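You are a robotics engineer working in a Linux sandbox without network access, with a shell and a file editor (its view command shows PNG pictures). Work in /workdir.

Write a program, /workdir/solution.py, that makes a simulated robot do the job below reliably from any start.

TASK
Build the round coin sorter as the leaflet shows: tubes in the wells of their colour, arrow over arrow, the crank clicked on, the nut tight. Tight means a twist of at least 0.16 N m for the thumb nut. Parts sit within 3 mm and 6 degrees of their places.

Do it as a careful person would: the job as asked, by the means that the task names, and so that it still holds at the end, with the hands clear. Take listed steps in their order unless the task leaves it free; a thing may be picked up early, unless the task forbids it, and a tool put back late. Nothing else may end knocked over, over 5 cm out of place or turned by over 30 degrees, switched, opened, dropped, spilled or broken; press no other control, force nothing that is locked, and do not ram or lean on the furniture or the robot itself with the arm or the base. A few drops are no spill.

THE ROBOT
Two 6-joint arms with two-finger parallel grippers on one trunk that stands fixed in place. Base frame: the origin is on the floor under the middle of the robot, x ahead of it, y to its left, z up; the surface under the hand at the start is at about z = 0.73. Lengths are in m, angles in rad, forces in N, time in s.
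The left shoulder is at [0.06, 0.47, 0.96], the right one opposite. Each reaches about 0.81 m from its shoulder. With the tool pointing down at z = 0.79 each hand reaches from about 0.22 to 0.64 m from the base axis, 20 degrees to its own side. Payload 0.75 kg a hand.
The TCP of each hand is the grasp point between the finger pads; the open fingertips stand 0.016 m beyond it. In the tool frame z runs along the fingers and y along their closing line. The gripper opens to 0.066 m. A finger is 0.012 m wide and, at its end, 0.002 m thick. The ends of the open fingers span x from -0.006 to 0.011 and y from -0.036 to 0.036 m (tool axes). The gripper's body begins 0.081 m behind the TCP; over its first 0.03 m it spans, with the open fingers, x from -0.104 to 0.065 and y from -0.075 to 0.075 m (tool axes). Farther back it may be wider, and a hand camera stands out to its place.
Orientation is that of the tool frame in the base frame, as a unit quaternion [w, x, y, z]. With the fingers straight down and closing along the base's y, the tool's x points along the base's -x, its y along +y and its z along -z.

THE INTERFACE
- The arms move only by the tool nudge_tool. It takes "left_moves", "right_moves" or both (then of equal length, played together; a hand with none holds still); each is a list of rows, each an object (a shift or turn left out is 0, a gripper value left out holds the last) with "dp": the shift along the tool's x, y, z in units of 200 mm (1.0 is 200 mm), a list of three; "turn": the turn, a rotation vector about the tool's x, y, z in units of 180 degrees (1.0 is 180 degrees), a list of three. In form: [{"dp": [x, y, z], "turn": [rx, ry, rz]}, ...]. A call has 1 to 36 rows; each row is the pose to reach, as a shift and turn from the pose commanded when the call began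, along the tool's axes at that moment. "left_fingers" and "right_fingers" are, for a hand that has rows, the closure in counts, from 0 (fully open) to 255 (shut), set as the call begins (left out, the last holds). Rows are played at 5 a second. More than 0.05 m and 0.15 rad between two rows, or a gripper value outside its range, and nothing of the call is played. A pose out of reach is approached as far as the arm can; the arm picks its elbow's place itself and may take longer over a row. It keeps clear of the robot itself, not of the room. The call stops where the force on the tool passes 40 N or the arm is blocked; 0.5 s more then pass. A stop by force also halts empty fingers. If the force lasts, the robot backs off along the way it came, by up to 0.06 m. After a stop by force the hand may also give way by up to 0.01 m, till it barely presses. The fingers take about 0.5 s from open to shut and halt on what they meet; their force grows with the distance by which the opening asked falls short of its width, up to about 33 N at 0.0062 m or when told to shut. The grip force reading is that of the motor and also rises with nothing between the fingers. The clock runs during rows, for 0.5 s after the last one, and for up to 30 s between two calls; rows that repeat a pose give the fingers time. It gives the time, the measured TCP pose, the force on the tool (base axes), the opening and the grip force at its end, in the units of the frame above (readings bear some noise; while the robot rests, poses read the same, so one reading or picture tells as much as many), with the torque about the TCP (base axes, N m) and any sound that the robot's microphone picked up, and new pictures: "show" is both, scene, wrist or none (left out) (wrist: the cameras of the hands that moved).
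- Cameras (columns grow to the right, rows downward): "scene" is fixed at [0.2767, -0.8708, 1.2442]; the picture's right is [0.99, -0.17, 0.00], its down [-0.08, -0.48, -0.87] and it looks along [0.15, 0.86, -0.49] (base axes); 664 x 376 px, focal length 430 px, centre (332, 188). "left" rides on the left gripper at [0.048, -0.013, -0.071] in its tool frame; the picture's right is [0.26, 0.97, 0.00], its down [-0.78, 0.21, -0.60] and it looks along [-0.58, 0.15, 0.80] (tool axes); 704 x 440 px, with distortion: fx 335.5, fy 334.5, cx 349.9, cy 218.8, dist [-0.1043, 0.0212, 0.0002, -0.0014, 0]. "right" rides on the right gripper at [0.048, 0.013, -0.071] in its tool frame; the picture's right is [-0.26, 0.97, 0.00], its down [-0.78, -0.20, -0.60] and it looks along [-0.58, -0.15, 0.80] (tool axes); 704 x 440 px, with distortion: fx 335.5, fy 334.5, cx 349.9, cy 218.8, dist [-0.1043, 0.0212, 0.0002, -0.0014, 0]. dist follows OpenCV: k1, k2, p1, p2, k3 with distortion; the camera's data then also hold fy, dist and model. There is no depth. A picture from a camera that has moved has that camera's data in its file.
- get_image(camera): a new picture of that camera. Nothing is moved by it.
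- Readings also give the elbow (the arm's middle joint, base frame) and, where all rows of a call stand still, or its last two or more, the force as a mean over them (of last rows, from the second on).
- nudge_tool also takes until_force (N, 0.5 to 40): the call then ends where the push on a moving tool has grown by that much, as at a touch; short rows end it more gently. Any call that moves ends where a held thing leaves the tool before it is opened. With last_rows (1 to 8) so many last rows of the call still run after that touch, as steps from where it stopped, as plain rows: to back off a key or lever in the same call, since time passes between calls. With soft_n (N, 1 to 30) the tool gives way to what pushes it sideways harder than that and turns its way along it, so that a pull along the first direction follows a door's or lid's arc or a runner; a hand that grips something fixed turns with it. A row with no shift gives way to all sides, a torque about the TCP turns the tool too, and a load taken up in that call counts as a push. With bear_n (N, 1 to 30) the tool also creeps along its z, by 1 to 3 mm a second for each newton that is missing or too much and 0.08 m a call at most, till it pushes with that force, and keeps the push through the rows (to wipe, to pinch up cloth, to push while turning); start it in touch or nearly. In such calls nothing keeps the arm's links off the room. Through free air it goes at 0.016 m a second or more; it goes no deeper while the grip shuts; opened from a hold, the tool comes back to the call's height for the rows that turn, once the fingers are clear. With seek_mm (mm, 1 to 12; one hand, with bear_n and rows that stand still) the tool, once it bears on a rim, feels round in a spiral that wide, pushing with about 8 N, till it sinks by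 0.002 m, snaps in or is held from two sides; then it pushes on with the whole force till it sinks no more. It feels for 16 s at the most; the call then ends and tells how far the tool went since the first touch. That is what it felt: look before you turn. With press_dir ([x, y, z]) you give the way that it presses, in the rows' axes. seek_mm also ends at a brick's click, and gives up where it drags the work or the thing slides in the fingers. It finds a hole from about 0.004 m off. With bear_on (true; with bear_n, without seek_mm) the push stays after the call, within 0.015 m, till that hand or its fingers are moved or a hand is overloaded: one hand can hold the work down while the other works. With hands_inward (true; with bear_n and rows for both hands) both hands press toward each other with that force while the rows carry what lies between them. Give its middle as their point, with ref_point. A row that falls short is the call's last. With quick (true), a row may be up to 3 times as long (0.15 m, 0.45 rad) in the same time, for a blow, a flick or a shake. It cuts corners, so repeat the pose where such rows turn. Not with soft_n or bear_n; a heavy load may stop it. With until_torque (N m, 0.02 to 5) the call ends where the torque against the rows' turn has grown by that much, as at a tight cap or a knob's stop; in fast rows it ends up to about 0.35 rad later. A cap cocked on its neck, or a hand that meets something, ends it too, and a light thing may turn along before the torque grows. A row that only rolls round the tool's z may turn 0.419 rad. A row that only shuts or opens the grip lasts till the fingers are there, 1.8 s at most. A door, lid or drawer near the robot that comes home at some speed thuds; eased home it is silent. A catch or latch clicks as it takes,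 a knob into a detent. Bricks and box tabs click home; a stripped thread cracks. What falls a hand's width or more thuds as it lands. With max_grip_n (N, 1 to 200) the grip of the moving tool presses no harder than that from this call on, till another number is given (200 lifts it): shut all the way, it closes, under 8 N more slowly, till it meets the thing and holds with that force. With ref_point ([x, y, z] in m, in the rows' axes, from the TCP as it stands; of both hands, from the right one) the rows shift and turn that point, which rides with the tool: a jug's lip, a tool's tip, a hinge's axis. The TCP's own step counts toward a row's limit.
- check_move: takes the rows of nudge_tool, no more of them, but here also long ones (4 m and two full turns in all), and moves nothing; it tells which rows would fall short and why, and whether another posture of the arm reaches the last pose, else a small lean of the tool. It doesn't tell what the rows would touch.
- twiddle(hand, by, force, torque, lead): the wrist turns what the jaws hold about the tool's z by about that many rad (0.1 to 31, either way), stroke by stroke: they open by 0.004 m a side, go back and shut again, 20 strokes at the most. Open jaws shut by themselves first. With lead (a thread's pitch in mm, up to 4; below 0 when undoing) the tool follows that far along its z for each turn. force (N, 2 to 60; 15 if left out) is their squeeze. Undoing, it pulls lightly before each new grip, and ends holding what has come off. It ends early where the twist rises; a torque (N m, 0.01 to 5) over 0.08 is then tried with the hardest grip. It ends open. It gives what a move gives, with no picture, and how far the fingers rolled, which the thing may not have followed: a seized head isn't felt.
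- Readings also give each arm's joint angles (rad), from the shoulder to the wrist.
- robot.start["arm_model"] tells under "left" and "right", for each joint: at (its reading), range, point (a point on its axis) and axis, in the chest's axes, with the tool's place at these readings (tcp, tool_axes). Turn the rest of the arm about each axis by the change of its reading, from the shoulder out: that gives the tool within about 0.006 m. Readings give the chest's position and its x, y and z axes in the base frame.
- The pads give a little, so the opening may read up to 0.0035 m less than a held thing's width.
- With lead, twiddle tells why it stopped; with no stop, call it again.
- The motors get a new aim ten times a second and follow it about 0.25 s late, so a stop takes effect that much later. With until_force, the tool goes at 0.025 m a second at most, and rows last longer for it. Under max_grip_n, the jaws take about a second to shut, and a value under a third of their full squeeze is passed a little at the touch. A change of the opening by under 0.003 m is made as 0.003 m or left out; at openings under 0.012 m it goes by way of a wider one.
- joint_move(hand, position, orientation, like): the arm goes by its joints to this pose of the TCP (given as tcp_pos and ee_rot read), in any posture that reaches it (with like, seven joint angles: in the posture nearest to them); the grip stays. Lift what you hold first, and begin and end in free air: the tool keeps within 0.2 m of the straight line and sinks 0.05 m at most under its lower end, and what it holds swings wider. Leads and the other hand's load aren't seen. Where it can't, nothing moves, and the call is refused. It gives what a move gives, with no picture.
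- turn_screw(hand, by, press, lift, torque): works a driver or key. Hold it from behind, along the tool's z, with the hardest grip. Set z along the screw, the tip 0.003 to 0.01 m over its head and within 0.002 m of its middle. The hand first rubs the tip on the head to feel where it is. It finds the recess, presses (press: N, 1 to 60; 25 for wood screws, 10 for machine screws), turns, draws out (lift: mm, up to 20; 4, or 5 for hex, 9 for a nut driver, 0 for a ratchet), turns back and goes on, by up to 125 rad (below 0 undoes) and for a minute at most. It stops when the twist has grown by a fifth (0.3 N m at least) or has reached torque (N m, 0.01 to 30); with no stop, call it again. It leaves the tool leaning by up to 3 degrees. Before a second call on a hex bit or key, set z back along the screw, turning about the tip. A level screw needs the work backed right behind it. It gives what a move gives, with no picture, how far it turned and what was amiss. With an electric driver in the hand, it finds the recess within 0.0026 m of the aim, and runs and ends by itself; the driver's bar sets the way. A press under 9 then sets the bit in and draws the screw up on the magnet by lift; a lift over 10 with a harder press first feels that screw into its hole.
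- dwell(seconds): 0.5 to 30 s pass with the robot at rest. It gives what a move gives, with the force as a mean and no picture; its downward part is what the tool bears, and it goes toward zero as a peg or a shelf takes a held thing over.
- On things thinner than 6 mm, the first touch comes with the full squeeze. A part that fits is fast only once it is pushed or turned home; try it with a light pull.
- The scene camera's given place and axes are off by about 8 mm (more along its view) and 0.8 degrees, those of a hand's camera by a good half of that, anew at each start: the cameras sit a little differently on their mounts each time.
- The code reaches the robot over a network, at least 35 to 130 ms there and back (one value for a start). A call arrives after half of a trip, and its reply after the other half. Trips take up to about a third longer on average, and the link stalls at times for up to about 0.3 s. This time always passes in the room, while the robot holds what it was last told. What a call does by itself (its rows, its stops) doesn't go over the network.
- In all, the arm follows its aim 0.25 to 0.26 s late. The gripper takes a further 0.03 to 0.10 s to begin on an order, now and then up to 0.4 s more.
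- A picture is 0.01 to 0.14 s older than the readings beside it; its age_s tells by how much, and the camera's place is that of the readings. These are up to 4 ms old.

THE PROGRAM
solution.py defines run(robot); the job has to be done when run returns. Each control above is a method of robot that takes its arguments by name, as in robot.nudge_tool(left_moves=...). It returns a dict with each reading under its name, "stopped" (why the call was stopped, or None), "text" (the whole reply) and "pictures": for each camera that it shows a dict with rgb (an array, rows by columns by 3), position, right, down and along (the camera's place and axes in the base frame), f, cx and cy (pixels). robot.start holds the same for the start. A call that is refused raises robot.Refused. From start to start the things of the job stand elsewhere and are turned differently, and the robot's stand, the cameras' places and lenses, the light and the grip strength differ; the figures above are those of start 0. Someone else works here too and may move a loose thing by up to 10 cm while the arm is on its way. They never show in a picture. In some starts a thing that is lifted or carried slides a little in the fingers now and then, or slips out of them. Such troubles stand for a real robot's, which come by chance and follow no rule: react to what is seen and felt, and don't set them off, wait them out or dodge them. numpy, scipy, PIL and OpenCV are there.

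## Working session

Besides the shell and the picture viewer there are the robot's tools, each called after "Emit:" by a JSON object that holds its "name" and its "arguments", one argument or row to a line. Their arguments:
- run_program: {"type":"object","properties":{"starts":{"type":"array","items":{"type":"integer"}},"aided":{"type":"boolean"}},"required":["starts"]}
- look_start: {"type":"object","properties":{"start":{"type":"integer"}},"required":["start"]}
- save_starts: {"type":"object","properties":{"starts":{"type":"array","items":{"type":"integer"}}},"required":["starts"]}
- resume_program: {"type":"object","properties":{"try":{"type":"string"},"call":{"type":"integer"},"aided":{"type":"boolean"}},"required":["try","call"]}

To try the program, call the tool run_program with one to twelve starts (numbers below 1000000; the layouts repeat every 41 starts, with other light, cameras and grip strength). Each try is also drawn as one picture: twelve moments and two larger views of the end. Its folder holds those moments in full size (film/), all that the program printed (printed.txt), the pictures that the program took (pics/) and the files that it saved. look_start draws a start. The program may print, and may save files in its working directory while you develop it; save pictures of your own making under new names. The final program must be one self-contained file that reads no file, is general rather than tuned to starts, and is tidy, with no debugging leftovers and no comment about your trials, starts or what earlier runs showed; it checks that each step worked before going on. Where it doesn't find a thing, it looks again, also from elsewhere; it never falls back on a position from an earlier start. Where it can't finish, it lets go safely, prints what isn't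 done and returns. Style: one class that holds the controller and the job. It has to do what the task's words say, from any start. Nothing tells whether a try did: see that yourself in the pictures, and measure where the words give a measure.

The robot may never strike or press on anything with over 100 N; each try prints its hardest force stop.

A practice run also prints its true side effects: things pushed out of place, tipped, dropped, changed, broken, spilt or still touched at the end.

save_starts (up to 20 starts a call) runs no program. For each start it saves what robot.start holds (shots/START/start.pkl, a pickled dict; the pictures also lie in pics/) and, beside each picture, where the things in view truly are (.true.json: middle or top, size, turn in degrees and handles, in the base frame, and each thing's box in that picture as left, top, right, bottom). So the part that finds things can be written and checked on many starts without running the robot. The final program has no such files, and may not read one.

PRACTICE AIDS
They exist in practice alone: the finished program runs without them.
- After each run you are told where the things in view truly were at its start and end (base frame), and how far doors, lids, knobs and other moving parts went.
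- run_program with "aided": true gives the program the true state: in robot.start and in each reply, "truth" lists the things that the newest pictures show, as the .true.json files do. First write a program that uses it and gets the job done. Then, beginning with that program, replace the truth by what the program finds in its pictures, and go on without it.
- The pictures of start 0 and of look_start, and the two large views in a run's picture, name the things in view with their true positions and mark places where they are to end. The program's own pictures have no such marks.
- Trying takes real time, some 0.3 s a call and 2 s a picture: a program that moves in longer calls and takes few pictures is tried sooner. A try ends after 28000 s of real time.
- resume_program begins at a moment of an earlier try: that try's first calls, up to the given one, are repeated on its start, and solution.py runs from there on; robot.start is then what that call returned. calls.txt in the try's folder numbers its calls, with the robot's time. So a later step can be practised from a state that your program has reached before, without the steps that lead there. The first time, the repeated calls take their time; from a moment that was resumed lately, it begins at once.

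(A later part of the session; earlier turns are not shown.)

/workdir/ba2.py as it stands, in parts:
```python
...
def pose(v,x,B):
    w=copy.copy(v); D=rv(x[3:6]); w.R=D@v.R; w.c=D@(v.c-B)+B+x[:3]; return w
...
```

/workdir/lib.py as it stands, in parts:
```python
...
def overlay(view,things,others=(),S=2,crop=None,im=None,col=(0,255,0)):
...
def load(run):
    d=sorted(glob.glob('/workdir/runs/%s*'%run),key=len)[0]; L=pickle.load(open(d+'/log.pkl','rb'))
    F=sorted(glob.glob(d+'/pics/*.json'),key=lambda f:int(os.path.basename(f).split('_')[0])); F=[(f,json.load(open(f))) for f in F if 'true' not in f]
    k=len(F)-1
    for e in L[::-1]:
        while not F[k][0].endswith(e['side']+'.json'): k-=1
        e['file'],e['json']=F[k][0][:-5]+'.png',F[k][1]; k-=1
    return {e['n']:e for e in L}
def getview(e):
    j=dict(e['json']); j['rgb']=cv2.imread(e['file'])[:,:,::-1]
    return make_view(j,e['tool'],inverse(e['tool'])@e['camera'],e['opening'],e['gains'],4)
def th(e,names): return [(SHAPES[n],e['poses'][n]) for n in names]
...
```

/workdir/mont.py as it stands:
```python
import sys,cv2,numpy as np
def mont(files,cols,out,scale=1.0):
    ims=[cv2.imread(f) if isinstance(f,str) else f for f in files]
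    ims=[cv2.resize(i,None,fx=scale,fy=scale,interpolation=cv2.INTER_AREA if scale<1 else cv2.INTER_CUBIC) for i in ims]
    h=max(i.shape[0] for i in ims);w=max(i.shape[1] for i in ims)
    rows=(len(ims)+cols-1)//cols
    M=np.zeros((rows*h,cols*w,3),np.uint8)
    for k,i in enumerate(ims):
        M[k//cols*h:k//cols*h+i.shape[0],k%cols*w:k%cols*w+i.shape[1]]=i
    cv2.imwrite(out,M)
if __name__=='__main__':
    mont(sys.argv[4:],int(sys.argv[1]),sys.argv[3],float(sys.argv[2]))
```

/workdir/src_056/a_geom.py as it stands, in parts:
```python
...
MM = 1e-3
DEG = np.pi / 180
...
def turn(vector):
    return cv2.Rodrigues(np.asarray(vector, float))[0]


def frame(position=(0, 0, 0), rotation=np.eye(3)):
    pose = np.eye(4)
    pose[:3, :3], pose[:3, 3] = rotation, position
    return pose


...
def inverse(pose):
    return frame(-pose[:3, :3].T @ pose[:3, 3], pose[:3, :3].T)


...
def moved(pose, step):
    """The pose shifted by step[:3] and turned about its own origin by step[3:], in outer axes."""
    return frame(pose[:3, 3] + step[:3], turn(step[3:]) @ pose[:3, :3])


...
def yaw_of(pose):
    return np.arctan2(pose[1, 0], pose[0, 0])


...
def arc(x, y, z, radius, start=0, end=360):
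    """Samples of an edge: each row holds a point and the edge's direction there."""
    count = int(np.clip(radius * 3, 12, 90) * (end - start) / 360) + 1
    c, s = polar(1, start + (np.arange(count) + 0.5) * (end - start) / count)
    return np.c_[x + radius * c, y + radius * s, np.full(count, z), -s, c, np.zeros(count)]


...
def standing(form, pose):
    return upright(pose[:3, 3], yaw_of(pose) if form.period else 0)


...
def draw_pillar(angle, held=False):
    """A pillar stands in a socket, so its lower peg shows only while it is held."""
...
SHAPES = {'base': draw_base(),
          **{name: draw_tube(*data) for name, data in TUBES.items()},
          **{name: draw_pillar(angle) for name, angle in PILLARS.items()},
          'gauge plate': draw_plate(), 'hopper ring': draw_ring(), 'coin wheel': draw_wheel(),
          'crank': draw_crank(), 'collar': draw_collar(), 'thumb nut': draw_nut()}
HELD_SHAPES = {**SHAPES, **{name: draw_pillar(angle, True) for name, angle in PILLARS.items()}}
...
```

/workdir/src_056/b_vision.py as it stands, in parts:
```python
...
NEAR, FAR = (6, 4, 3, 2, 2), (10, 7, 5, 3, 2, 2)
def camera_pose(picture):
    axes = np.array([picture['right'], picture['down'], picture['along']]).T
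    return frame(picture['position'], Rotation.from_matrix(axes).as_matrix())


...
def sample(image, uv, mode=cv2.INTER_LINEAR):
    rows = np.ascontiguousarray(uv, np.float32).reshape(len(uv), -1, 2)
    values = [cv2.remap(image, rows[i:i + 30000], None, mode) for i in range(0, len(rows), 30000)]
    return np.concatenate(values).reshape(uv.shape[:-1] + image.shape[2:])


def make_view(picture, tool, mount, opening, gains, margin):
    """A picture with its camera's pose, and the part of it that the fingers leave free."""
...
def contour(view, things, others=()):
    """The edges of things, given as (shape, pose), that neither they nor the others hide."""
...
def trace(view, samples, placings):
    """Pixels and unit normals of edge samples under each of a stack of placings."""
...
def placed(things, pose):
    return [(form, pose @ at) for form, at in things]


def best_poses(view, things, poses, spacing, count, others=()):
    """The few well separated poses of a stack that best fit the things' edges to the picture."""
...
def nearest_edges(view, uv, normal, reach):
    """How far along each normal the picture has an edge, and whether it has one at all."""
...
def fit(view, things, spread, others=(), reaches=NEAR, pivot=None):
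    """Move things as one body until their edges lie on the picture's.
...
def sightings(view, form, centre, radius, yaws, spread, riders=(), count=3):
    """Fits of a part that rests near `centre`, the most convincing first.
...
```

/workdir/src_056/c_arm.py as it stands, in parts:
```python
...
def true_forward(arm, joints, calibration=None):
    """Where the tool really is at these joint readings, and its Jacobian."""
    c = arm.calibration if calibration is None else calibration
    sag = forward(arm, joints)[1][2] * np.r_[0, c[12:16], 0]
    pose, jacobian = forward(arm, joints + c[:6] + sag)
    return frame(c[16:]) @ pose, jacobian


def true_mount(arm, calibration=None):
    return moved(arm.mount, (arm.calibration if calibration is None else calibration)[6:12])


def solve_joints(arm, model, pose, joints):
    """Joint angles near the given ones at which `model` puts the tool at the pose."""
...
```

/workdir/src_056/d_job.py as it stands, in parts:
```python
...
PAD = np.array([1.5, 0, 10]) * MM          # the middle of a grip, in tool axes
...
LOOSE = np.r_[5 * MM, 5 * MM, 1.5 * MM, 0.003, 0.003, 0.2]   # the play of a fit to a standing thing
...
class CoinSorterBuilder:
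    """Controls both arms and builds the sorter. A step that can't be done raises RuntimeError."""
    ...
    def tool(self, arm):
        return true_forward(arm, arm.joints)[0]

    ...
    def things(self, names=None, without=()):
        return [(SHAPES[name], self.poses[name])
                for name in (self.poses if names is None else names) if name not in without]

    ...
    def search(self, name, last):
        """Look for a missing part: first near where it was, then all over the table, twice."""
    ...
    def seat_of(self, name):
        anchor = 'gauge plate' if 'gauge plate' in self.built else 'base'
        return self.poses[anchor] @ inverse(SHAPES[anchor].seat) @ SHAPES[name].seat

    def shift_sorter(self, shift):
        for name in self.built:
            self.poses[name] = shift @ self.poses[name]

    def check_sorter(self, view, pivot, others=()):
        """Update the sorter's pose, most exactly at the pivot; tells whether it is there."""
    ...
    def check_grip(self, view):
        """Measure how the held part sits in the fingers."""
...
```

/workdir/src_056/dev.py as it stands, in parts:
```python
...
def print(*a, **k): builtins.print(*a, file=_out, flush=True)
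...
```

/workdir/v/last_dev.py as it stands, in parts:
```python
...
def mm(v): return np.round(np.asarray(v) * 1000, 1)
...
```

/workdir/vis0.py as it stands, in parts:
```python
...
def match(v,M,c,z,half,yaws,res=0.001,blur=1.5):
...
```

```bash
cd /workdir && cat lib.py; cat > t57.py <<'E'
import sys,pickle,json,numpy as np
from PIL import Image
src=''.join(open('/workdir/src/%s.py'%f).read() for f in('a_geom','b_vision','c_arm','d_job'))
exec(src)
np.set_printoptions(suppress=True,linewidth=200,precision=2)
st=pickle.load(open('runs/057_start23/ck_fourth_pillar.pkl','rb'))
L=pickle.load(open('runs/057_start23/log.pkl','rb'))
b=CoinSorterBuilder.__new__(CoinSorterBuilder); vars(b).update(st)
arm=b.arms[1]
def view_of(run,n,opening):
    p=json.load(open(f'runs/{run}/pics/{n}_left.json')); p['rgb']=np.array(Image.open(f'runs/{run}/pics/{n}_left.png').convert('RGB'))
    joints=solve_joints(arm,forward,camera_pose(p)@inverse(arm.mount),L[-3]['joints'])
    v=make_view(p,true_forward(arm,joints)[0],true_mount(arm),opening,arm.gains,4); v.arm=arm; v.joints=joints
    return v
def fs(f): return 'n%d s%.2f d%s r%s' % (f.seen, f.share, f.step[:3]*1000, f.step[3:] / DEG)
for e in L[-4:]: print(e['n'],e['by'],e['held'],None if e['grip'] is None else (e['grip'][:3,3]*1000, e['grip'][:3,2]))
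if __name__=='__main__':
    v=view_of('056_start23',377,0.066)
    b.built=b.built[:12]
    print(b.find_sorter if 0 else '', b.poses['base'][:3,3])
    base=b.poses['base']; riders=placed(b.things(b.built[1:]),inverse(base))
    for f in sightings(v,SHAPES['base'],base[:3,3],0.04,yaw_of(base)+np.arange(-15,16,3)*DEG,LOOSE,riders): print(fs(f),f.pose[:3,3],yaw_of(f.pose)/DEG)
    f=sightings(v,SHAPES['base'],base[:3,3],0.04,yaw_of(base)+np.arange(-15,16,3)*DEG,LOOSE,riders)[0]
    b.shift_sorter(standing(SHAPES['base'],f.pose)@inverse(base))
    print(b.check_sorter(v,b.seat_of('third pillar')[:3,3]), 'seat',b.seat_of('fourth pillar')[:3,3])
    g0=L[-3]['grip']; arm.held='fourth pillar'
    for n in (388,398):
        v=view_of('056_start23',n,0.0125)
        rng=np.random.default_rng(0)
        for k in range(14):
            d=np.r_[rng.normal(0,1.2,3)*MM*[1,.3,1],rng.normal(0,.4,3)*DEG]*(k>0)
            arm.grip=moved(frame(PAD),d)@frame(-PAD)@g0
            f=b.check_grip(v)
            P=v.tool@arm.grip
            print(n,d[:3]*1000,fs(f),'grip',arm.grip[:3,3]*1000,'pitch %.1f'%(np.arcsin(arm.grip[0,2])/DEG),'foot-seat',(P[:3,3]-b.seat_of('fourth pillar')[:3,3])*1000)
E
python3 t57.py
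```

```text
import pickle,sys,time
from mont import mont
for f in 'a_geom','b_vision','c_arm': exec(compile(open('/workdir/src/%s.py'%f).read(),f,'exec'))
np.set_printoptions(suppress=True,linewidth=200,precision=2)
def overlay(view,things,others=(),S=2,crop=None,im=None,col=(0,255,0)):
    if im is None:
        im=np.clip(view.image[:,:,::-1],0,255).astype(np.uint8); im[cv2.dilate(view.free,None)>view.free]=(255,0,255)
        im=cv2.resize(im,None,fx=S,fy=S,interpolation=cv2.INTER_CUBIC)
    M=contour(view,things,others); uv,n=trace(view,M,np.eye(4)[None]);uv=uv[0]
    for p in uv:
        if np.abs(p).max()<3000: cv2.circle(im,tuple(int(a) for a in np.round(((p+.5)*S-.5)*16)),12,col,-1,cv2.LINE_AA,4)
    if crop:
        c=np.clip(((uv.max(0)+uv.min(0))/2*S).astype(int),crop,np.array(im.shape[1::-1])-crop); im=im[c[1]-crop:c[1]+crop,c[0]-crop:c[0]+crop]
    return im
import glob,json,os
def load(run):
    d=sorted(glob.glob('/workdir/runs/%s*'%run),key=len)[0]; L=pickle.load(open(d+'/log.pkl','rb'))
    F=sorted(glob.glob(d+'/pics/*.json'),key=lambda f:int(os.path.basename(f).split('_')[0])); F=[(f,json.load(open(f))) for f in F if 'true' not in f]
    k=len(F)-1
    for e in L[::-1]:
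        while not F[k][0].endswith(e['side']+'.json'): k-=1
        e['file'],e['json']=F[k][0][:-5]+'.png',F[k][1]; k-=1
    return {e['n']:e for e in L}
def getview(e):
    j=dict(e['json']); j['rgb']=cv2.imread(e['file'])[:,:,::-1]
    return make_view(j,e['tool'],inverse(e['tool'])@e['camera'],e['opening'],e['gains'],4)
def th(e,names): return [(SHAPES[n],e['poses'][n]) for n in names]
def mm(v): return np.round(np.asarray(v)*1000,1)
def fs(f): return 'n%d s%.2f d%s r%s' % (f.seen, f.share, mm(f.step[:3]), f.step[3:] / DEG)
337 look_closely/pick None (array([ 0.75, -1.44, 83.13]), array([-0.01,  0.02, -1.  ]))
346 sorter_is_there/insert fourth pillar (array([ 2.17,  0.51, 71.08]), array([-0.  , -0.01, -1.  ]))
353 sorter_is_there/insert fourth pillar (array([ 1.11,  0.05, 71.63]), array([-0., -0., -1.]))
357 look_at/inspect None (array([ 1.13,  0.14, 71.67]), array([-0.01, -0.  , -1.  ]))
 [ 0.32 -0.    0.75]
n1063 s0.69 d[-1.59  1.08 -0.19] r[-0.22  0.08 -0.54] [ 0.3  -0.    0.75] -9.24205464955442
n1069 s0.26 d[-0.24  1.83  3.57] r[-0.06 -0.22  0.92] [0.29 0.   0.76] -4.779458970471829
n1032 s0.16 d[-3.27  1.32  5.43] r[-0.17  0.04 -0.13] [ 0.31 -0.01  0.76] -8.832205812538337
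True seat [0.25 0.07 0.74]
388 [ 0. -0.  0.] n51 s0.69 d[-0.25 -0.17  2.67] r[ 0.52  1.1  -0.03] grip [ 3.09 -0.22 73.73] pitch -1.2 foot-seat [-3.15  3.67 28.24]
388 [ 1.56  0.34 -0.84] n51 s0.71 d[-1.78 -0.53  3.5 ] r[ 1.01  1.33 -0.18] grip [ 3.09 -0.21 73.68] pitch -1.2 foot-seat [-3.14  3.68 28.29]
388 [-2.79 -0.08 -1.5 ] n50 s0.58 d[-0.57  0.48  3.34] r[ 1.71  4.26 -0.29] grip [ 3.01 -0.56 72.92] pitch -4.1 foot-seat [-3.4   3.42 29.05]
388 [ 0.49  0.38 -0.15] n51 s0.69 d[-0.75 -0.55  2.84] r[-0.02  1.37 -0.08] grip [ 3.09 -0.22 73.73] pitch -1.2 foot-seat [-3.15  3.67 28.24]
388 [ 1.08  0.03 -0.89] n51 s0.71 d[-1.29 -0.23  3.55] r[ 0.89  1.26 -0.07] grip [ 3.09 -0.22 73.68] pitch -1.2 foot-seat [-3.15  3.67 28.29]
388 [-1.21 -0.08 -0.19] n55 s0.73 d[-1.29 -0.74  1.72] r[-1.3   0.2  -0.33] grip [-1.65  1.2  87.48] pitch 2.6 foot-seat [ 0.5   0.43 14.47]
388 [-0.78 -0.05  0.94] n51 s0.69 d[ 0.5  -0.13  1.72] r[-0.06  1.61  0.01] grip [ 3.1  -0.23 73.73] pitch -1.2 foot-seat [-3.16  3.67 28.24]
388 [1.62 0.28 0.32] n51 s0.67 d[-1.84 -0.46  2.3 ] r[ 0.65  0.49 -0.17] grip [ 3.09 -0.23 73.66] pitch -1.2 foot-seat [-3.16  3.67 28.31]
388 [2.16 0.47 0.43] n51 s0.71 d[-2.41 -0.63  2.25] r[ 1.    1.09 -0.27] grip [ 3.1  -0.21 73.7 ] pitch -1.2 foot-seat [-3.15  3.68 28.27]
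388 [-1.55  0.14  0.52] n53 s0.74 d[-0.88  0.11  5.06] r[ 0.75  2.32 -0.03] grip [ 1.73 -0.34 76.66] pitch -1.9 foot-seat [-2.55  2.47 25.31]
388 [-0.52 -0.42  2.09] n51 s0.71 d[0.22 0.28 0.59] r[ 0.73  0.96 -0.02] grip [ 3.07 -0.23 73.74] pitch -1.2 foot-seat [-3.15  3.65 28.23]
388 [1.9  0.48 0.76] n51 s0.69 d[-2.16 -0.62  1.93] r[ 1.4   1.08 -0.26] grip [ 3.1  -0.22 73.71] pitch -1.2 foot-seat [-3.16  3.67 28.26]
388 [ 1.2  -0.22  2.19] n51 s0.71 d[-1.52  0.09  0.53] r[1.05 1.36 0.  ] grip [ 3.07 -0.21 73.74] pitch -1.2 foot-seat [-3.13  3.66 28.23]
388 [0.06 0.72 0.23] n53 s0.70 d[-2.52 -0.47  5.48] r[ 1.26  2.05 -0.05] grip [ 1.75 -0.31 76.74] pitch -2.0 foot-seat [-2.54  2.49 25.23]
398 [ 0. -0.  0.] n51 s0.78 d[-0.3  -0.13  2.73] r[ 0.48  1.   -0.02] grip [ 2.93 -0.13 73.79] pitch -1.1 foot-seat [-2.79  4.42 13.81]
398 [ 1.56  0.34 -0.84] n51 s0.76 d[-1.84 -0.49  3.59] r[ 0.99  1.24 -0.17] grip [ 2.94 -0.14 73.77] pitch -1.1 foot-seat [-2.8   4.42 13.82]
398 [-2.79 -0.08 -1.5 ] n54 s0.69 d[ 1.9  -1.06 -2.81] r[-1.09 -1.1  -0.41] grip [-0.48  1.12 81.48] pitch 4.2 foot-seat [-0.37  2.45  5.89]
398 [ 0.49  0.38 -0.15] n51 s0.76 d[-0.8  -0.51  2.92] r[-0.05  1.28 -0.08] grip [ 2.94 -0.15 73.81] pitch -1.1 foot-seat [-2.82  4.42 13.78]
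398 [ 1.08  0.03 -0.89] n51 s0.76 d[-1.37 -0.18  3.64] r[ 0.84  1.17 -0.06] grip [ 2.92 -0.12 73.78] pitch -1.1 foot-seat [-2.78  4.41 13.81]
398 [-1.21 -0.08 -0.19] n51 s0.76 d[ 0.9  -0.05  2.93] r[ 0.26  0.91 -0.  ] grip [ 2.91 -0.12 73.81] pitch -1.1 foot-seat [-2.78  4.41 13.78]
398 [-0.78 -0.05  0.94] n51 s0.78 d[ 0.41 -0.08  1.86] r[-0.1   1.56  0.01] grip [ 2.94 -0.14 73.88] pitch -1.1 foot-seat [-2.81  4.43 13.72]
398 [1.62 0.28 0.32] n51 s0.78 d[-1.94 -0.41  2.46] r[ 0.62  0.45 -0.15] grip [ 2.94 -0.14 73.82] pitch -1.1 foot-seat [-2.81  4.43 13.77]
398 [2.16 0.47 0.43] n51 s0.80 d[-2.47 -0.59  2.32] r[ 0.97  1.02 -0.25] grip [ 2.96 -0.14 73.78] pitch -1.1 foot-seat [-2.81  4.44 13.82]
398 [-1.55  0.14  0.52] n51 s0.76 d[ 1.22 -0.27  2.19] r[0.21 1.48 0.03] grip [ 2.94 -0.14 73.81] pitch -1.1 foot-seat [-2.8   4.42 13.79]
398 [-0.52 -0.42  2.09] n51 s0.80 d[0.16 0.32 0.71] r[ 0.69  0.91 -0.02] grip [ 2.95 -0.14 73.86] pitch -1.1 foot-seat [-2.81  4.43 13.73]
398 [1.9  0.48 0.76] n51 s0.82 d[-2.22 -0.58  2.  ] r[ 1.37  1.01 -0.24] grip [ 2.96 -0.15 73.79] pitch -1.1 foot-seat [-2.82  4.44 13.8 ]
398 [ 1.2  -0.22  2.19] n51 s0.80 d[-1.58  0.13  0.63] r[1.02 1.3  0.01] grip [ 2.95 -0.14 73.84] pitch -1.1 foot-seat [-2.81  4.43 13.75]
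398 [0.06 0.72 0.23] n51 s0.78 d[-0.37 -0.84  2.5 ] r[ 0.73  1.16 -0.09] grip [ 2.94 -0.13 73.79] pitch -1.1 foot-seat [-2.79  4.43 13.8 ]
```

```bash
cd /workdir && cat > t58.py <<'E'
from lib import *
import re
rows=[]
for d in sorted(glob.glob('runs/0[2-5]*')):
    if not os.path.exists(d+'/log.txt'): continue
    part=None
    for l in open(d+'/log.txt'):
        m=re.search(r'checkpoint (.*)',l)
        if m: part=m.group(1)
        m=re.match(r'\[(\d+) \d+\]\s+grip n(\d+) s([\d.]+) d\[(.*?)\] r\[(.*?)\]',l)
        if m and part: rows.append((d,int(m.group(1)),part,int(m.group(2)),float(m.group(3))))
import collections
g=collections.defaultdict(list)
for r in rows: g['pillar' if 'pillar' in r[2] else 'tube' if 'tube' in r[2] else r[2]].append(r)
for k,v in g.items():
    s=np.array([r[4] for r in v]); print(k,len(v),'n',np.median([r[3] for r in v]),'share pct',np.percentile(s,[1,5,25,50,75]),'<0.8',(s<0.8).mean())
pickle.dump(rows,open('griprows.pkl','wb'))
E
python3 t58.py
cat > t59.py <<'E'
exec(open('t57.py').read().split("if __name__")[0])
from lib import overlay
arm.held='fourth pillar'; ims=[]
for n in (366,388):
  for g in ([3.09,-.22,73.73],[-1.65,1.2,87.48]):
    v=view_of('056_start23',n,0.0125); G=L[-3]['grip'].copy(); G[:3,3]=np.array(g)*MM
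    if g[0]<0: G[:3,:3]=turn([0,-2.6*DEG,0])@G[:3,:3]
    local=Record(**{**vars(v),'camera':inverse(v.tool)@v.camera})
    f=fit(local,[(HELD_SHAPES[arm.held],G)],np.r_[3*MM,1*MM,3*MM,2*DEG,5*DEG,3*DEG],(),NEAR,PAD); print(fs(f),f.pose[:3,3]*1000)
    im=overlay(local,[(HELD_SHAPES[arm.held],f.pose)],S=6)
    ims.append(im[80*6:260*6,320*6:400*6])
cv2.imwrite('v/m23.png',np.hstack(ims))
E
python3 t59.py
```

```text
tube 1461 n 97.0 share pct [0.78 0.85 0.91 0.94 0.96] <0.8 0.013004791238877482
thumb nut 155 n 60.0 share pct [0.81 0.86 0.92 0.93 0.97] <0.8 0.0
prepared 1430 n 96.0 share pct [0.73 0.79 0.88 0.92 0.95] <0.8 0.05454545454545454
pillar 720 n 51.0 share pct [0.67 0.75 0.82 0.86 0.9 ] <0.8 0.1527777777777778
gauge plate 185 n 414.0 share pct [0.26 0.42 0.81 0.84 0.86] <0.8 0.2
hopper ring 173 n 55.0 share pct [0.66 0.75 0.82 0.86 0.91] <0.8 0.16184971098265896
coin wheel 167 n 160.0 share pct [0.82 0.85 0.88 0.91 0.92] <0.8 0.011976047904191617
crank 152 n 120.0 share pct [0.56 0.6  0.64 0.68 0.71] <0.8 0.9605263157894737
collar 146 n 53.5 share pct [0.83 0.86 0.92 0.94 0.97] <0.8 0.0
337 look_closely/pick None (array([ 0.75, -1.44, 83.13]), array([-0.01,  0.02, -1.  ]))
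346 sorter_is_there/insert fourth pillar (array([ 2.17,  0.51, 71.08]), array([-0.  , -0.01, -1.  ]))
353 sorter_is_there/insert fourth pillar (array([ 1.11,  0.05, 71.63]), array([-0., -0., -1.]))
357 look_at/inspect None (array([ 1.13,  0.14, 71.67]), array([-0.01, -0.  , -1.  ]))
n51 s0.59 d[-0.85  0.39  0.15] r[ 0.17 -0.79  0.09] [ 1.36 -0.01 73.9 ]
n57 s0.51 d[-0.82 -0.06  1.26] r[-0.48 -0.54 -0.04] [-3.2   1.8  88.69]
n51 s0.71 d[-1.25  0.59  0.09] r[0.54 1.11 0.11] [ 3.08 -0.22 73.77]
n56 s0.68 d[-0.06 -1.35  0.54] r[-0.96 -0.03 -0.15] [-1.74  1.16 87.99]
```

View /workdir/v/m23.png

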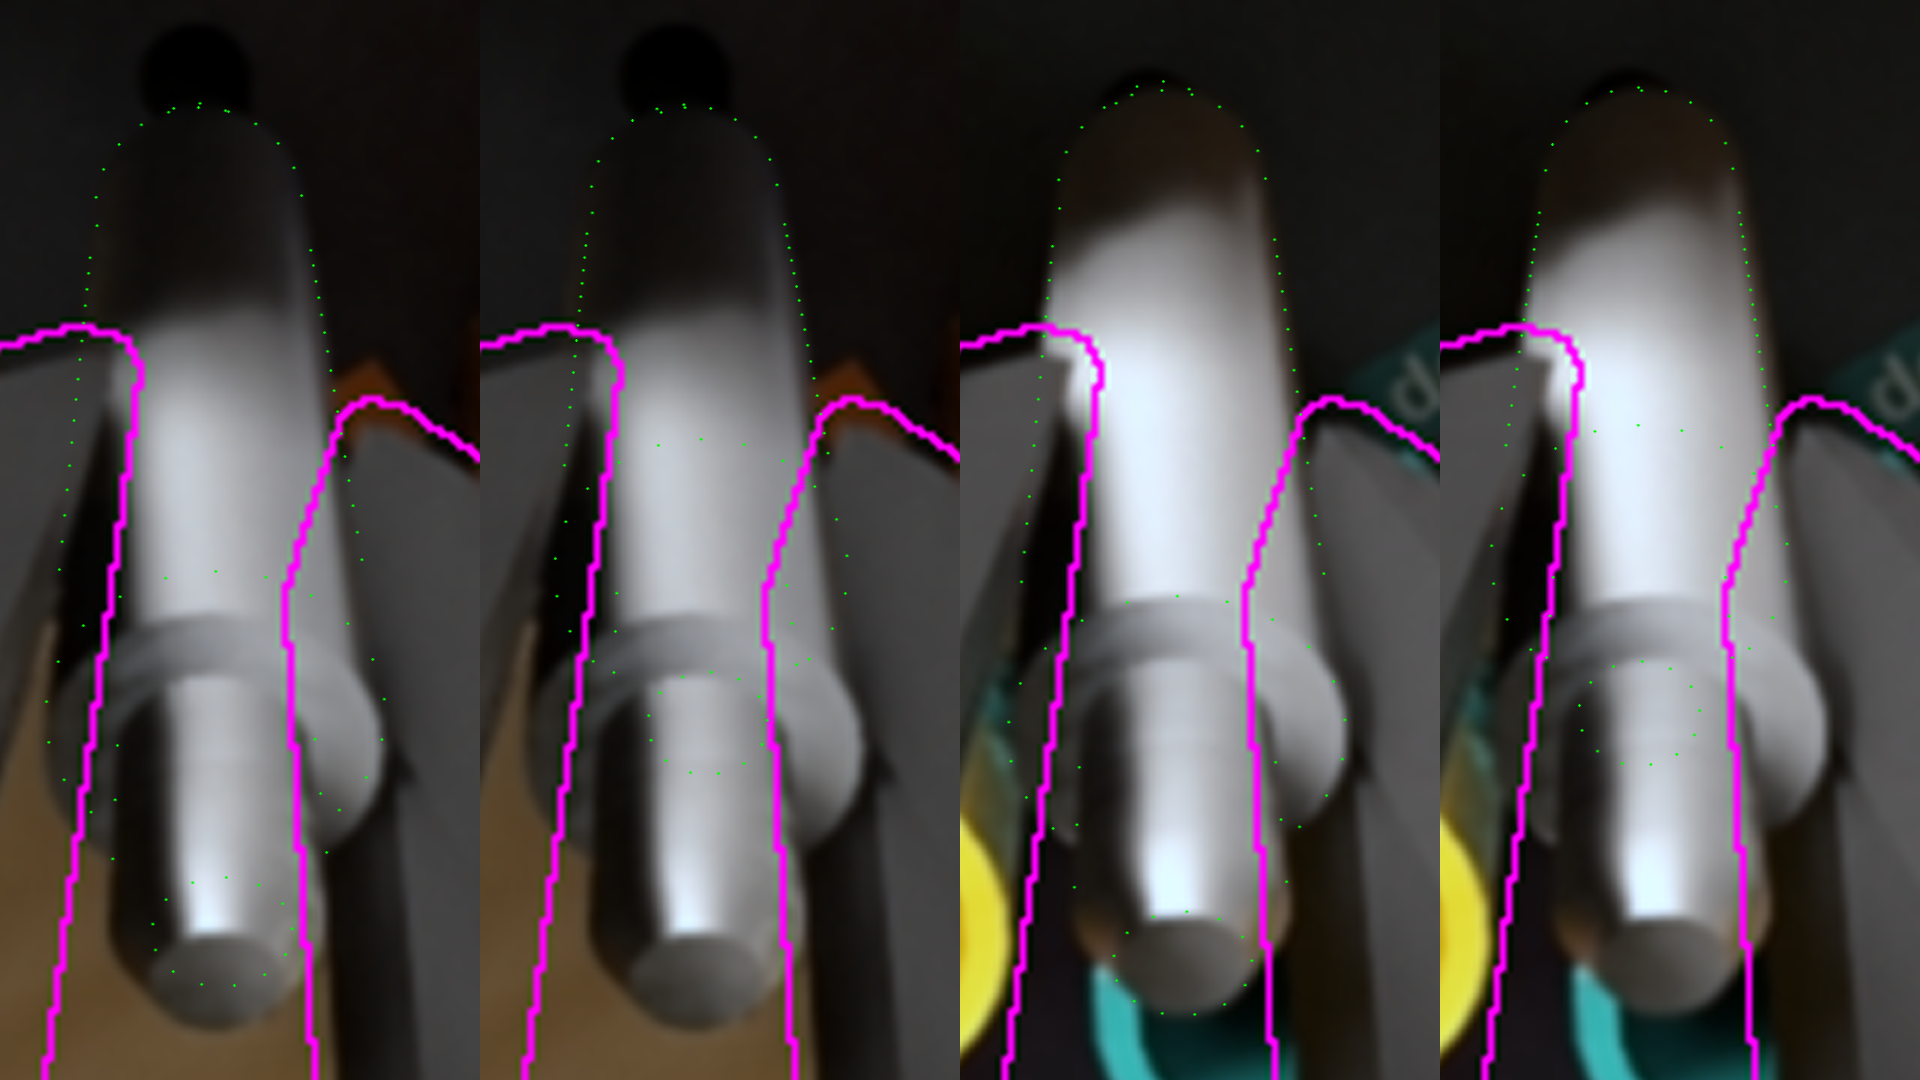

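```bash
cd /workdir && nproc && ls -d runs/* | sed 's/_start.*//' | sort | uniq -c | awk '{printf "%s:%s ",$2,$1}' && cat > t60.py <<'E'
from lib import *
import collections
data=[]
for d in sorted(glob.glob('runs/0[3-5]*')):
    if not os.path.exists(d+'/log.pkl'): continue
    try: L=load(os.path.basename(d))
    except Exception as e: print('skip',d,repr(e)[:60]); continue
    E=[L[k] for k in sorted(L)]
    for e,nx in zip(E,E[1:]):
        if e['held'] and nx['grip'] is not None and nx['side']==e['side'] and e['opening']<0.05:
            data.append(dict(run=d,**{k:e[k] for k in('n','by','held','grip','tool','camera','opening','gains','file','json','poses','built')},after=nx['grip']))
print(len(data),collections.Counter(e['held'] for e in data)); print(collections.Counter(e['by'] for e in data))
pickle.dump(data,open('held.pkl','wb'))
E
python3 t60.py
```

```text
2
runs/002:1 runs/003:1 runs/004:1 runs/005:1 runs/006:1 runs/007:1 runs/008:1 runs/009:1 runs/010:1 runs/011:1 runs/012:1 runs/013:1 runs/014:1 runs/015:1 runs/016:6 runs/017:4 runs/018:4 runs/019:4 runs/020:1 runs/021:1 runs/022:4 runs/023:4 runs/024:4 runs/025:4 runs/026:4 runs/027:4 runs/028:1 runs/029:4 runs/030:4 runs/031:8 runs/032:12 runs/033:12 runs/034:1 runs/035:1 runs/036:1 runs/037:1 runs/038:1 runs/039:1 runs/040:1 runs/041:1 runs/042:12 runs/043:2 runs/044:1 runs/045:12 runs/046:12 runs/047:1 runs/048:1 runs/049:1 runs/050:6 runs/051:4 runs/052:1 runs/053:1 runs/054:1 runs/055:1 runs/056:12 runs/057:1 3019 Counter({'crank': 213, 'red tube': 172, 'teal tube': 170, 'yellow tube': 169, 'first pillar': 169, 'fourth pillar': 169, 'green tube': 168, 'orange tube': 166, 'purple tube': 165, 'blue tube': 165, 'gauge plate': 165, 'white tube': 164, 'second pillar': 164, 'third pillar': 164, 'thumb nut':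 164, 'hopper ring': 159, 'collar': 158, 'coin wheel': 155})
Counter({'sorter_is_there/insert': 2895, 'script/run': 124})
```

```bash
cd /workdir && cat > t61.py <<'E'
from lib import *
import multiprocessing as mp
cv2.setNumThreads(1)
data=[e for e in pickle.load(open('held.pkl','rb')) if e['by']!='script/run']
def pillar(k,root):
    s=draw_pillar(0,True)
    top=[arc(0,0,78,7),arc(0,0,92,2.5)]+root*[arc(0,0,78,4)]
    e=np.vstack([arc(0,0,14,7),arc(0,0,2.3,4)]+top*k)
    s.edges=e*[MM,MM,MM,1,1,1]; return s
VAR={'old':pillar(1,0),'x3':pillar(3,0),'x2root':pillar(2,1),'x3root':pillar(3,1)}
spread=np.r_[3*MM,1*MM,3*MM,2*DEG,5*DEG,3*DEG]
turns=[frame(PAD0:=np.array([1.5,0,10])*MM,turn([0,p*DEG,0])) for p in range(-24,25,3)]
PAD=PAD0
shifts=[frame(np.array([x,y,z])*1.5*MM) for x in range(-6,7) for y in(-1,0,1) for z in range(-10,11)]
SL=(np.array(shifts)[:,None]@turns).reshape(-1,4,4)@frame(-PAD)
def one(e):
    v=getview(e); local=Record(**{**vars(v),'camera':inverse(v.tool)@v.camera}); sorter=placed(th(e,e['built']),inverse(v.tool))
    out={}
    for k,form in VAR.items():
        ff=lambda g:fit(local,[(form,g)],spread,sorter,FAR,PAD)
        t=ff(e['after']); first=ff(e['grip'])
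        fits=[ff(g) for g in best_poses(local,[(form,np.eye(4))],SL@e['grip'],1.2*MM,5,sorter)]
        d=lambda f:np.linalg.norm(f.pose[:3,3]-t.pose[:3,3])
        false=max([f.share for f in fits if d(f)>4*MM],default=0); hit=max([f.share for f in fits if d(f)<1.5*MM],default=0)
        out[k]=(t.share,false,hit,d(first)*1000,np.linalg.norm(t.pose[:3,3]-e['after'][:3,3])*1000,t.seen)
    return out
if __name__=='__main__':
    D=[e for e in data if 'pillar' in e['held']][::2]
    t=time.time()
    with mp.Pool(2) as p: R=p.map(one,D,8)
    pickle.dump((D,R),open('r61.pkl','wb')); print(len(D),time.time()-t)
    for k in VAR:
        a=np.array([r[k] for r in R])
        print(k,'n',np.median(a[:,5]),'true',np.percentile(a[:,0],[0,1,5,25,50]),'false',np.percentile(a[:,1],[50,95,99,100]),'margin',np.percentile(a[:,0]-a[:,1],[0,1,5,25,50]),'hit',(a[:,2]>0).mean(),'first off>2',(a[:,3]>2).sum(),'moved',np.percentile(a[:,4],[50,95,99,100]))
E
OMP_NUM_THREADS=1 OPENBLAS_NUM_THREADS=1 timeout 560 python3 t61.py
```

```text
333 138.81936144828796
old n 50.0 true [0.58 0.66 0.73 0.82 0.87] false [0.62 0.75 0.8  0.91] margin [-0.12  0.03  0.1   0.19  0.24] hit 0.9219219219219219 first off>2 10 moved [0.04 0.32 0.76 1.96]
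x3 n 87.0 true [0.45 0.62 0.7  0.78 0.83] false [0.47 0.69 0.77 0.93] margin [-0.41 -0.02  0.11  0.26  0.34] hit 0.8678678678678678 first off>2 13 moved [0.21 1.7  3.42 5.84]
x2root n 81.0 true [0.4  0.65 0.7  0.78 0.82] false [0.48 0.61 0.68 0.95] margin [-0.48  0.09  0.18  0.27  0.34] hit 0.9039039039039038 first off>2 13 moved [0.14 1.02 2.22 3.55]
x3root n 106.0 true [0.39 0.63 0.69 0.76 0.8 ] false [0.46 0.61 0.71 0.94] margin [-0.48  0.06  0.16  0.28  0.34] hit 0.8558558558558559 first off>2 10 moved [0.19 1.41 2.72 3.54]
```

```bash
cd /workdir && cat > t62.py <<'E'
from t61 import *
D,R=pickle.load(open('r61.pkl','rb'))
k='x2root'; a=np.array([r[k] for r in R]); order=np.argsort(a[:,0]-a[:,1])
ims=[]
for i in list(order[:7])+list(order[150:155]):
    e=D[i]; v=getview(e); local=Record(**{**vars(v),'camera':inverse(v.tool)@v.camera})
    f=fit(local,[(VAR[k],e['after'])],spread,(),FAR,PAD)
    print(e['run'],e['n'],e['held'],np.round(R[i]['old'],2),np.round(R[i][k],2),mm(e['grip'][:3,3]),mm(e['after'][:3,3]),mm(f.pose[:3,3]))
    im=overlay(local,[(VAR[k],f.pose)],S=4); ims.append(im[80*4:290*4,320*4:400*4])
cv2.imwrite('v/m23.png',np.vstack([np.hstack(ims[:6]),np.hstack(ims[6:])]))
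# residuals per arc
res={}
for e in D[::4]:
    v=getview(e); local=Record(**{**vars(v),'camera':inverse(v.tool)@v.camera})
    f=fit(local,[(VAR[k],e['after'])],spread,(),FAR,PAD)
    for nm,(z,r) in dict(foot=(14,7),peg=(2.3,4),sh=(78,7),root=(78,4),tip=(92,2.5)).items():
        s=Record(edges=arc(0,0,z,r)*[MM,MM,MM,1,1,1],solids=[Record(**{**vars(c),'outlined':False}) for c in VAR[k].solids])
        M=contour(local,[(s,f.pose)])
        if len(M)<2: continue
        uv,n=trace(local,M,np.eye(4)[None]); seen=sample(local.free,uv[0],cv2.INTER_NEAREST)>0
        if seen.sum()<2: continue
        o,ok=nearest_edges(local,uv[0][seen],n[0][seen],3)
        res.setdefault(nm,[]).extend(np.where(ok,o,np.nan))
for nm,o in res.items():
    o=np.array(o); print(nm,len(o)/len(D[::4]),'none',np.isnan(o).mean(),'pct',np.nanpercentile(o,[10,25,50,75,90]),'conf',(np.abs(o)<.9).mean())
E
python3 t62.py
```

```text
runs/032_start51 330 third pillar [ 0.58  0.7   0.    1.96  1.96 60.  ] [ 0.4   0.89  0.   11.54  2.89 89.  ] [ 3.   0.1 83.2] [ 8.2  1.7 83.4] [ 9.9  1.1 83.2]
runs/045_start139 306 third pillar [ 0.87  0.87  0.82  1.38  1.38 39.  ] [ 0.65  0.95  0.    0.16  0.49 52.  ] [ 0.9  0.3 75.6] [ 2.5 -1.1 73.1] [ 2.6 -1.1 72.7]
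runs/045_start124 288 first pillar [ 0.8   0.66  0.8   0.04  0.04 35.  ] [ 0.73  0.64  0.73  0.03  0.37 73.  ] [40.5 -0.4 62.7] [40.8 -0.6 62.5] [40.8 -0.5 62.4]
runs/032_start52 287 first pillar [ 0.78  0.    0.78  0.09  0.09 37.  ] [ 0.7   0.61  0.7   0.02  0.28 71.  ] [24.  -0.8 72. ] [23.9 -1.  72. ] [22.7 -0.5 72.3]
runs/032_start49 279 first pillar [ 0.88  0.6   0.    0.23  0.23 17.  ] [ 0.79  0.7   0.    0.19  0.97 34.  ] [21.6 -0.3 70.4] [21.5  0.6 70.4] [22.2  0.5 70.5]
runs/031_start45 282 first pillar [ 0.76  0.68  0.76  0.1   0.1  37.  ] [ 0.78  0.68  0.    0.06  0.14 72.  ] [23.4  0.3 73.5] [22.9  0.2 73.8] [21.6  0.4 74.2]
runs/033_start84 335 third pillar [ 0.72  0.75  0.72  0.04  0.04 53.  ] [ 0.65  0.55  0.67  0.07  0.06 85.  ] [ 1.  -0.4 76.4] [ 0.8 -0.4 76.5] [ 0.8 -0.4 76.6]
runs/042_start95 321 third pillar [ 0.85  0.42  0.    0.06  0.06 34.  ] [ 0.78  0.46  0.    0.04  0.24 65.  ] [ 1.3  0.7 71.9] [ 1.9  0.8 72.3] [ 1.8  0.9 72. ]
runs/057_start23 323 third pillar [ 0.78  0.57  0.77  3.7   0.04 55.  ] [ 0.75  0.43  0.75  3.66  0.03 85.  ] [ 0.6  0.1 74.7] [ 0.  -0.4 82.5] [ 0.  -0.4 82.5]
runs/051_start170 384 fourth pillar [ 0.8   0.64  0.82  0.07  0.07 56.  ] [ 0.81  0.48  0.82  0.32  0.63 89.  ] [ 2.6 -0.3 78.6] [ 2.9 -0.4 78. ] [ 2.7 -0.4 78.7]
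runs/042_start91 307 second pillar [ 0.86  0.7   0.86  0.11  0.11 44.  ] [ 0.81  0.48  0.81  0.09  0.21 79.  ] [ 1.5 -0.5 75.2] [ 4.9 -1.3 76.4] [ 3.2 -0.8 76.2]
runs/030_start17 314 third pillar [ 0.83  0.53  0.84  0.03  0.03 58.  ] [ 0.81  0.48  0.81  0.    0.12 93.  ] [ 1.4 -0.5 75.3] [ 1.5 -0.7 76.3] [ 1.5 -0.7 76.2]
foot 12.214285714285714 none 0.1023391812865497 pct [-0.57 -0.21 -0.03  0.09  0.21] conf 0.8411306042884991
peg 5.595238095238095 none 0.3382978723404255 pct [-0.36  0.12  0.68  1.44  2.17] conf 0.3595744680851064
sh 5.916666666666667 none 0.1790744466800805 pct [-0.28 -0.13 -0.01  0.09  0.28] conf 0.7867203219315896
root 6.345238095238095 none 0.1726078799249531 pct [-0.96 -0.28 -0.06  0.05  0.25] conf 0.7204502814258912
tip 12.25 none 0.16909620991253643 pct [-0.03  0.09  0.24  0.52  0.86] conf 0.7589893100097181
```

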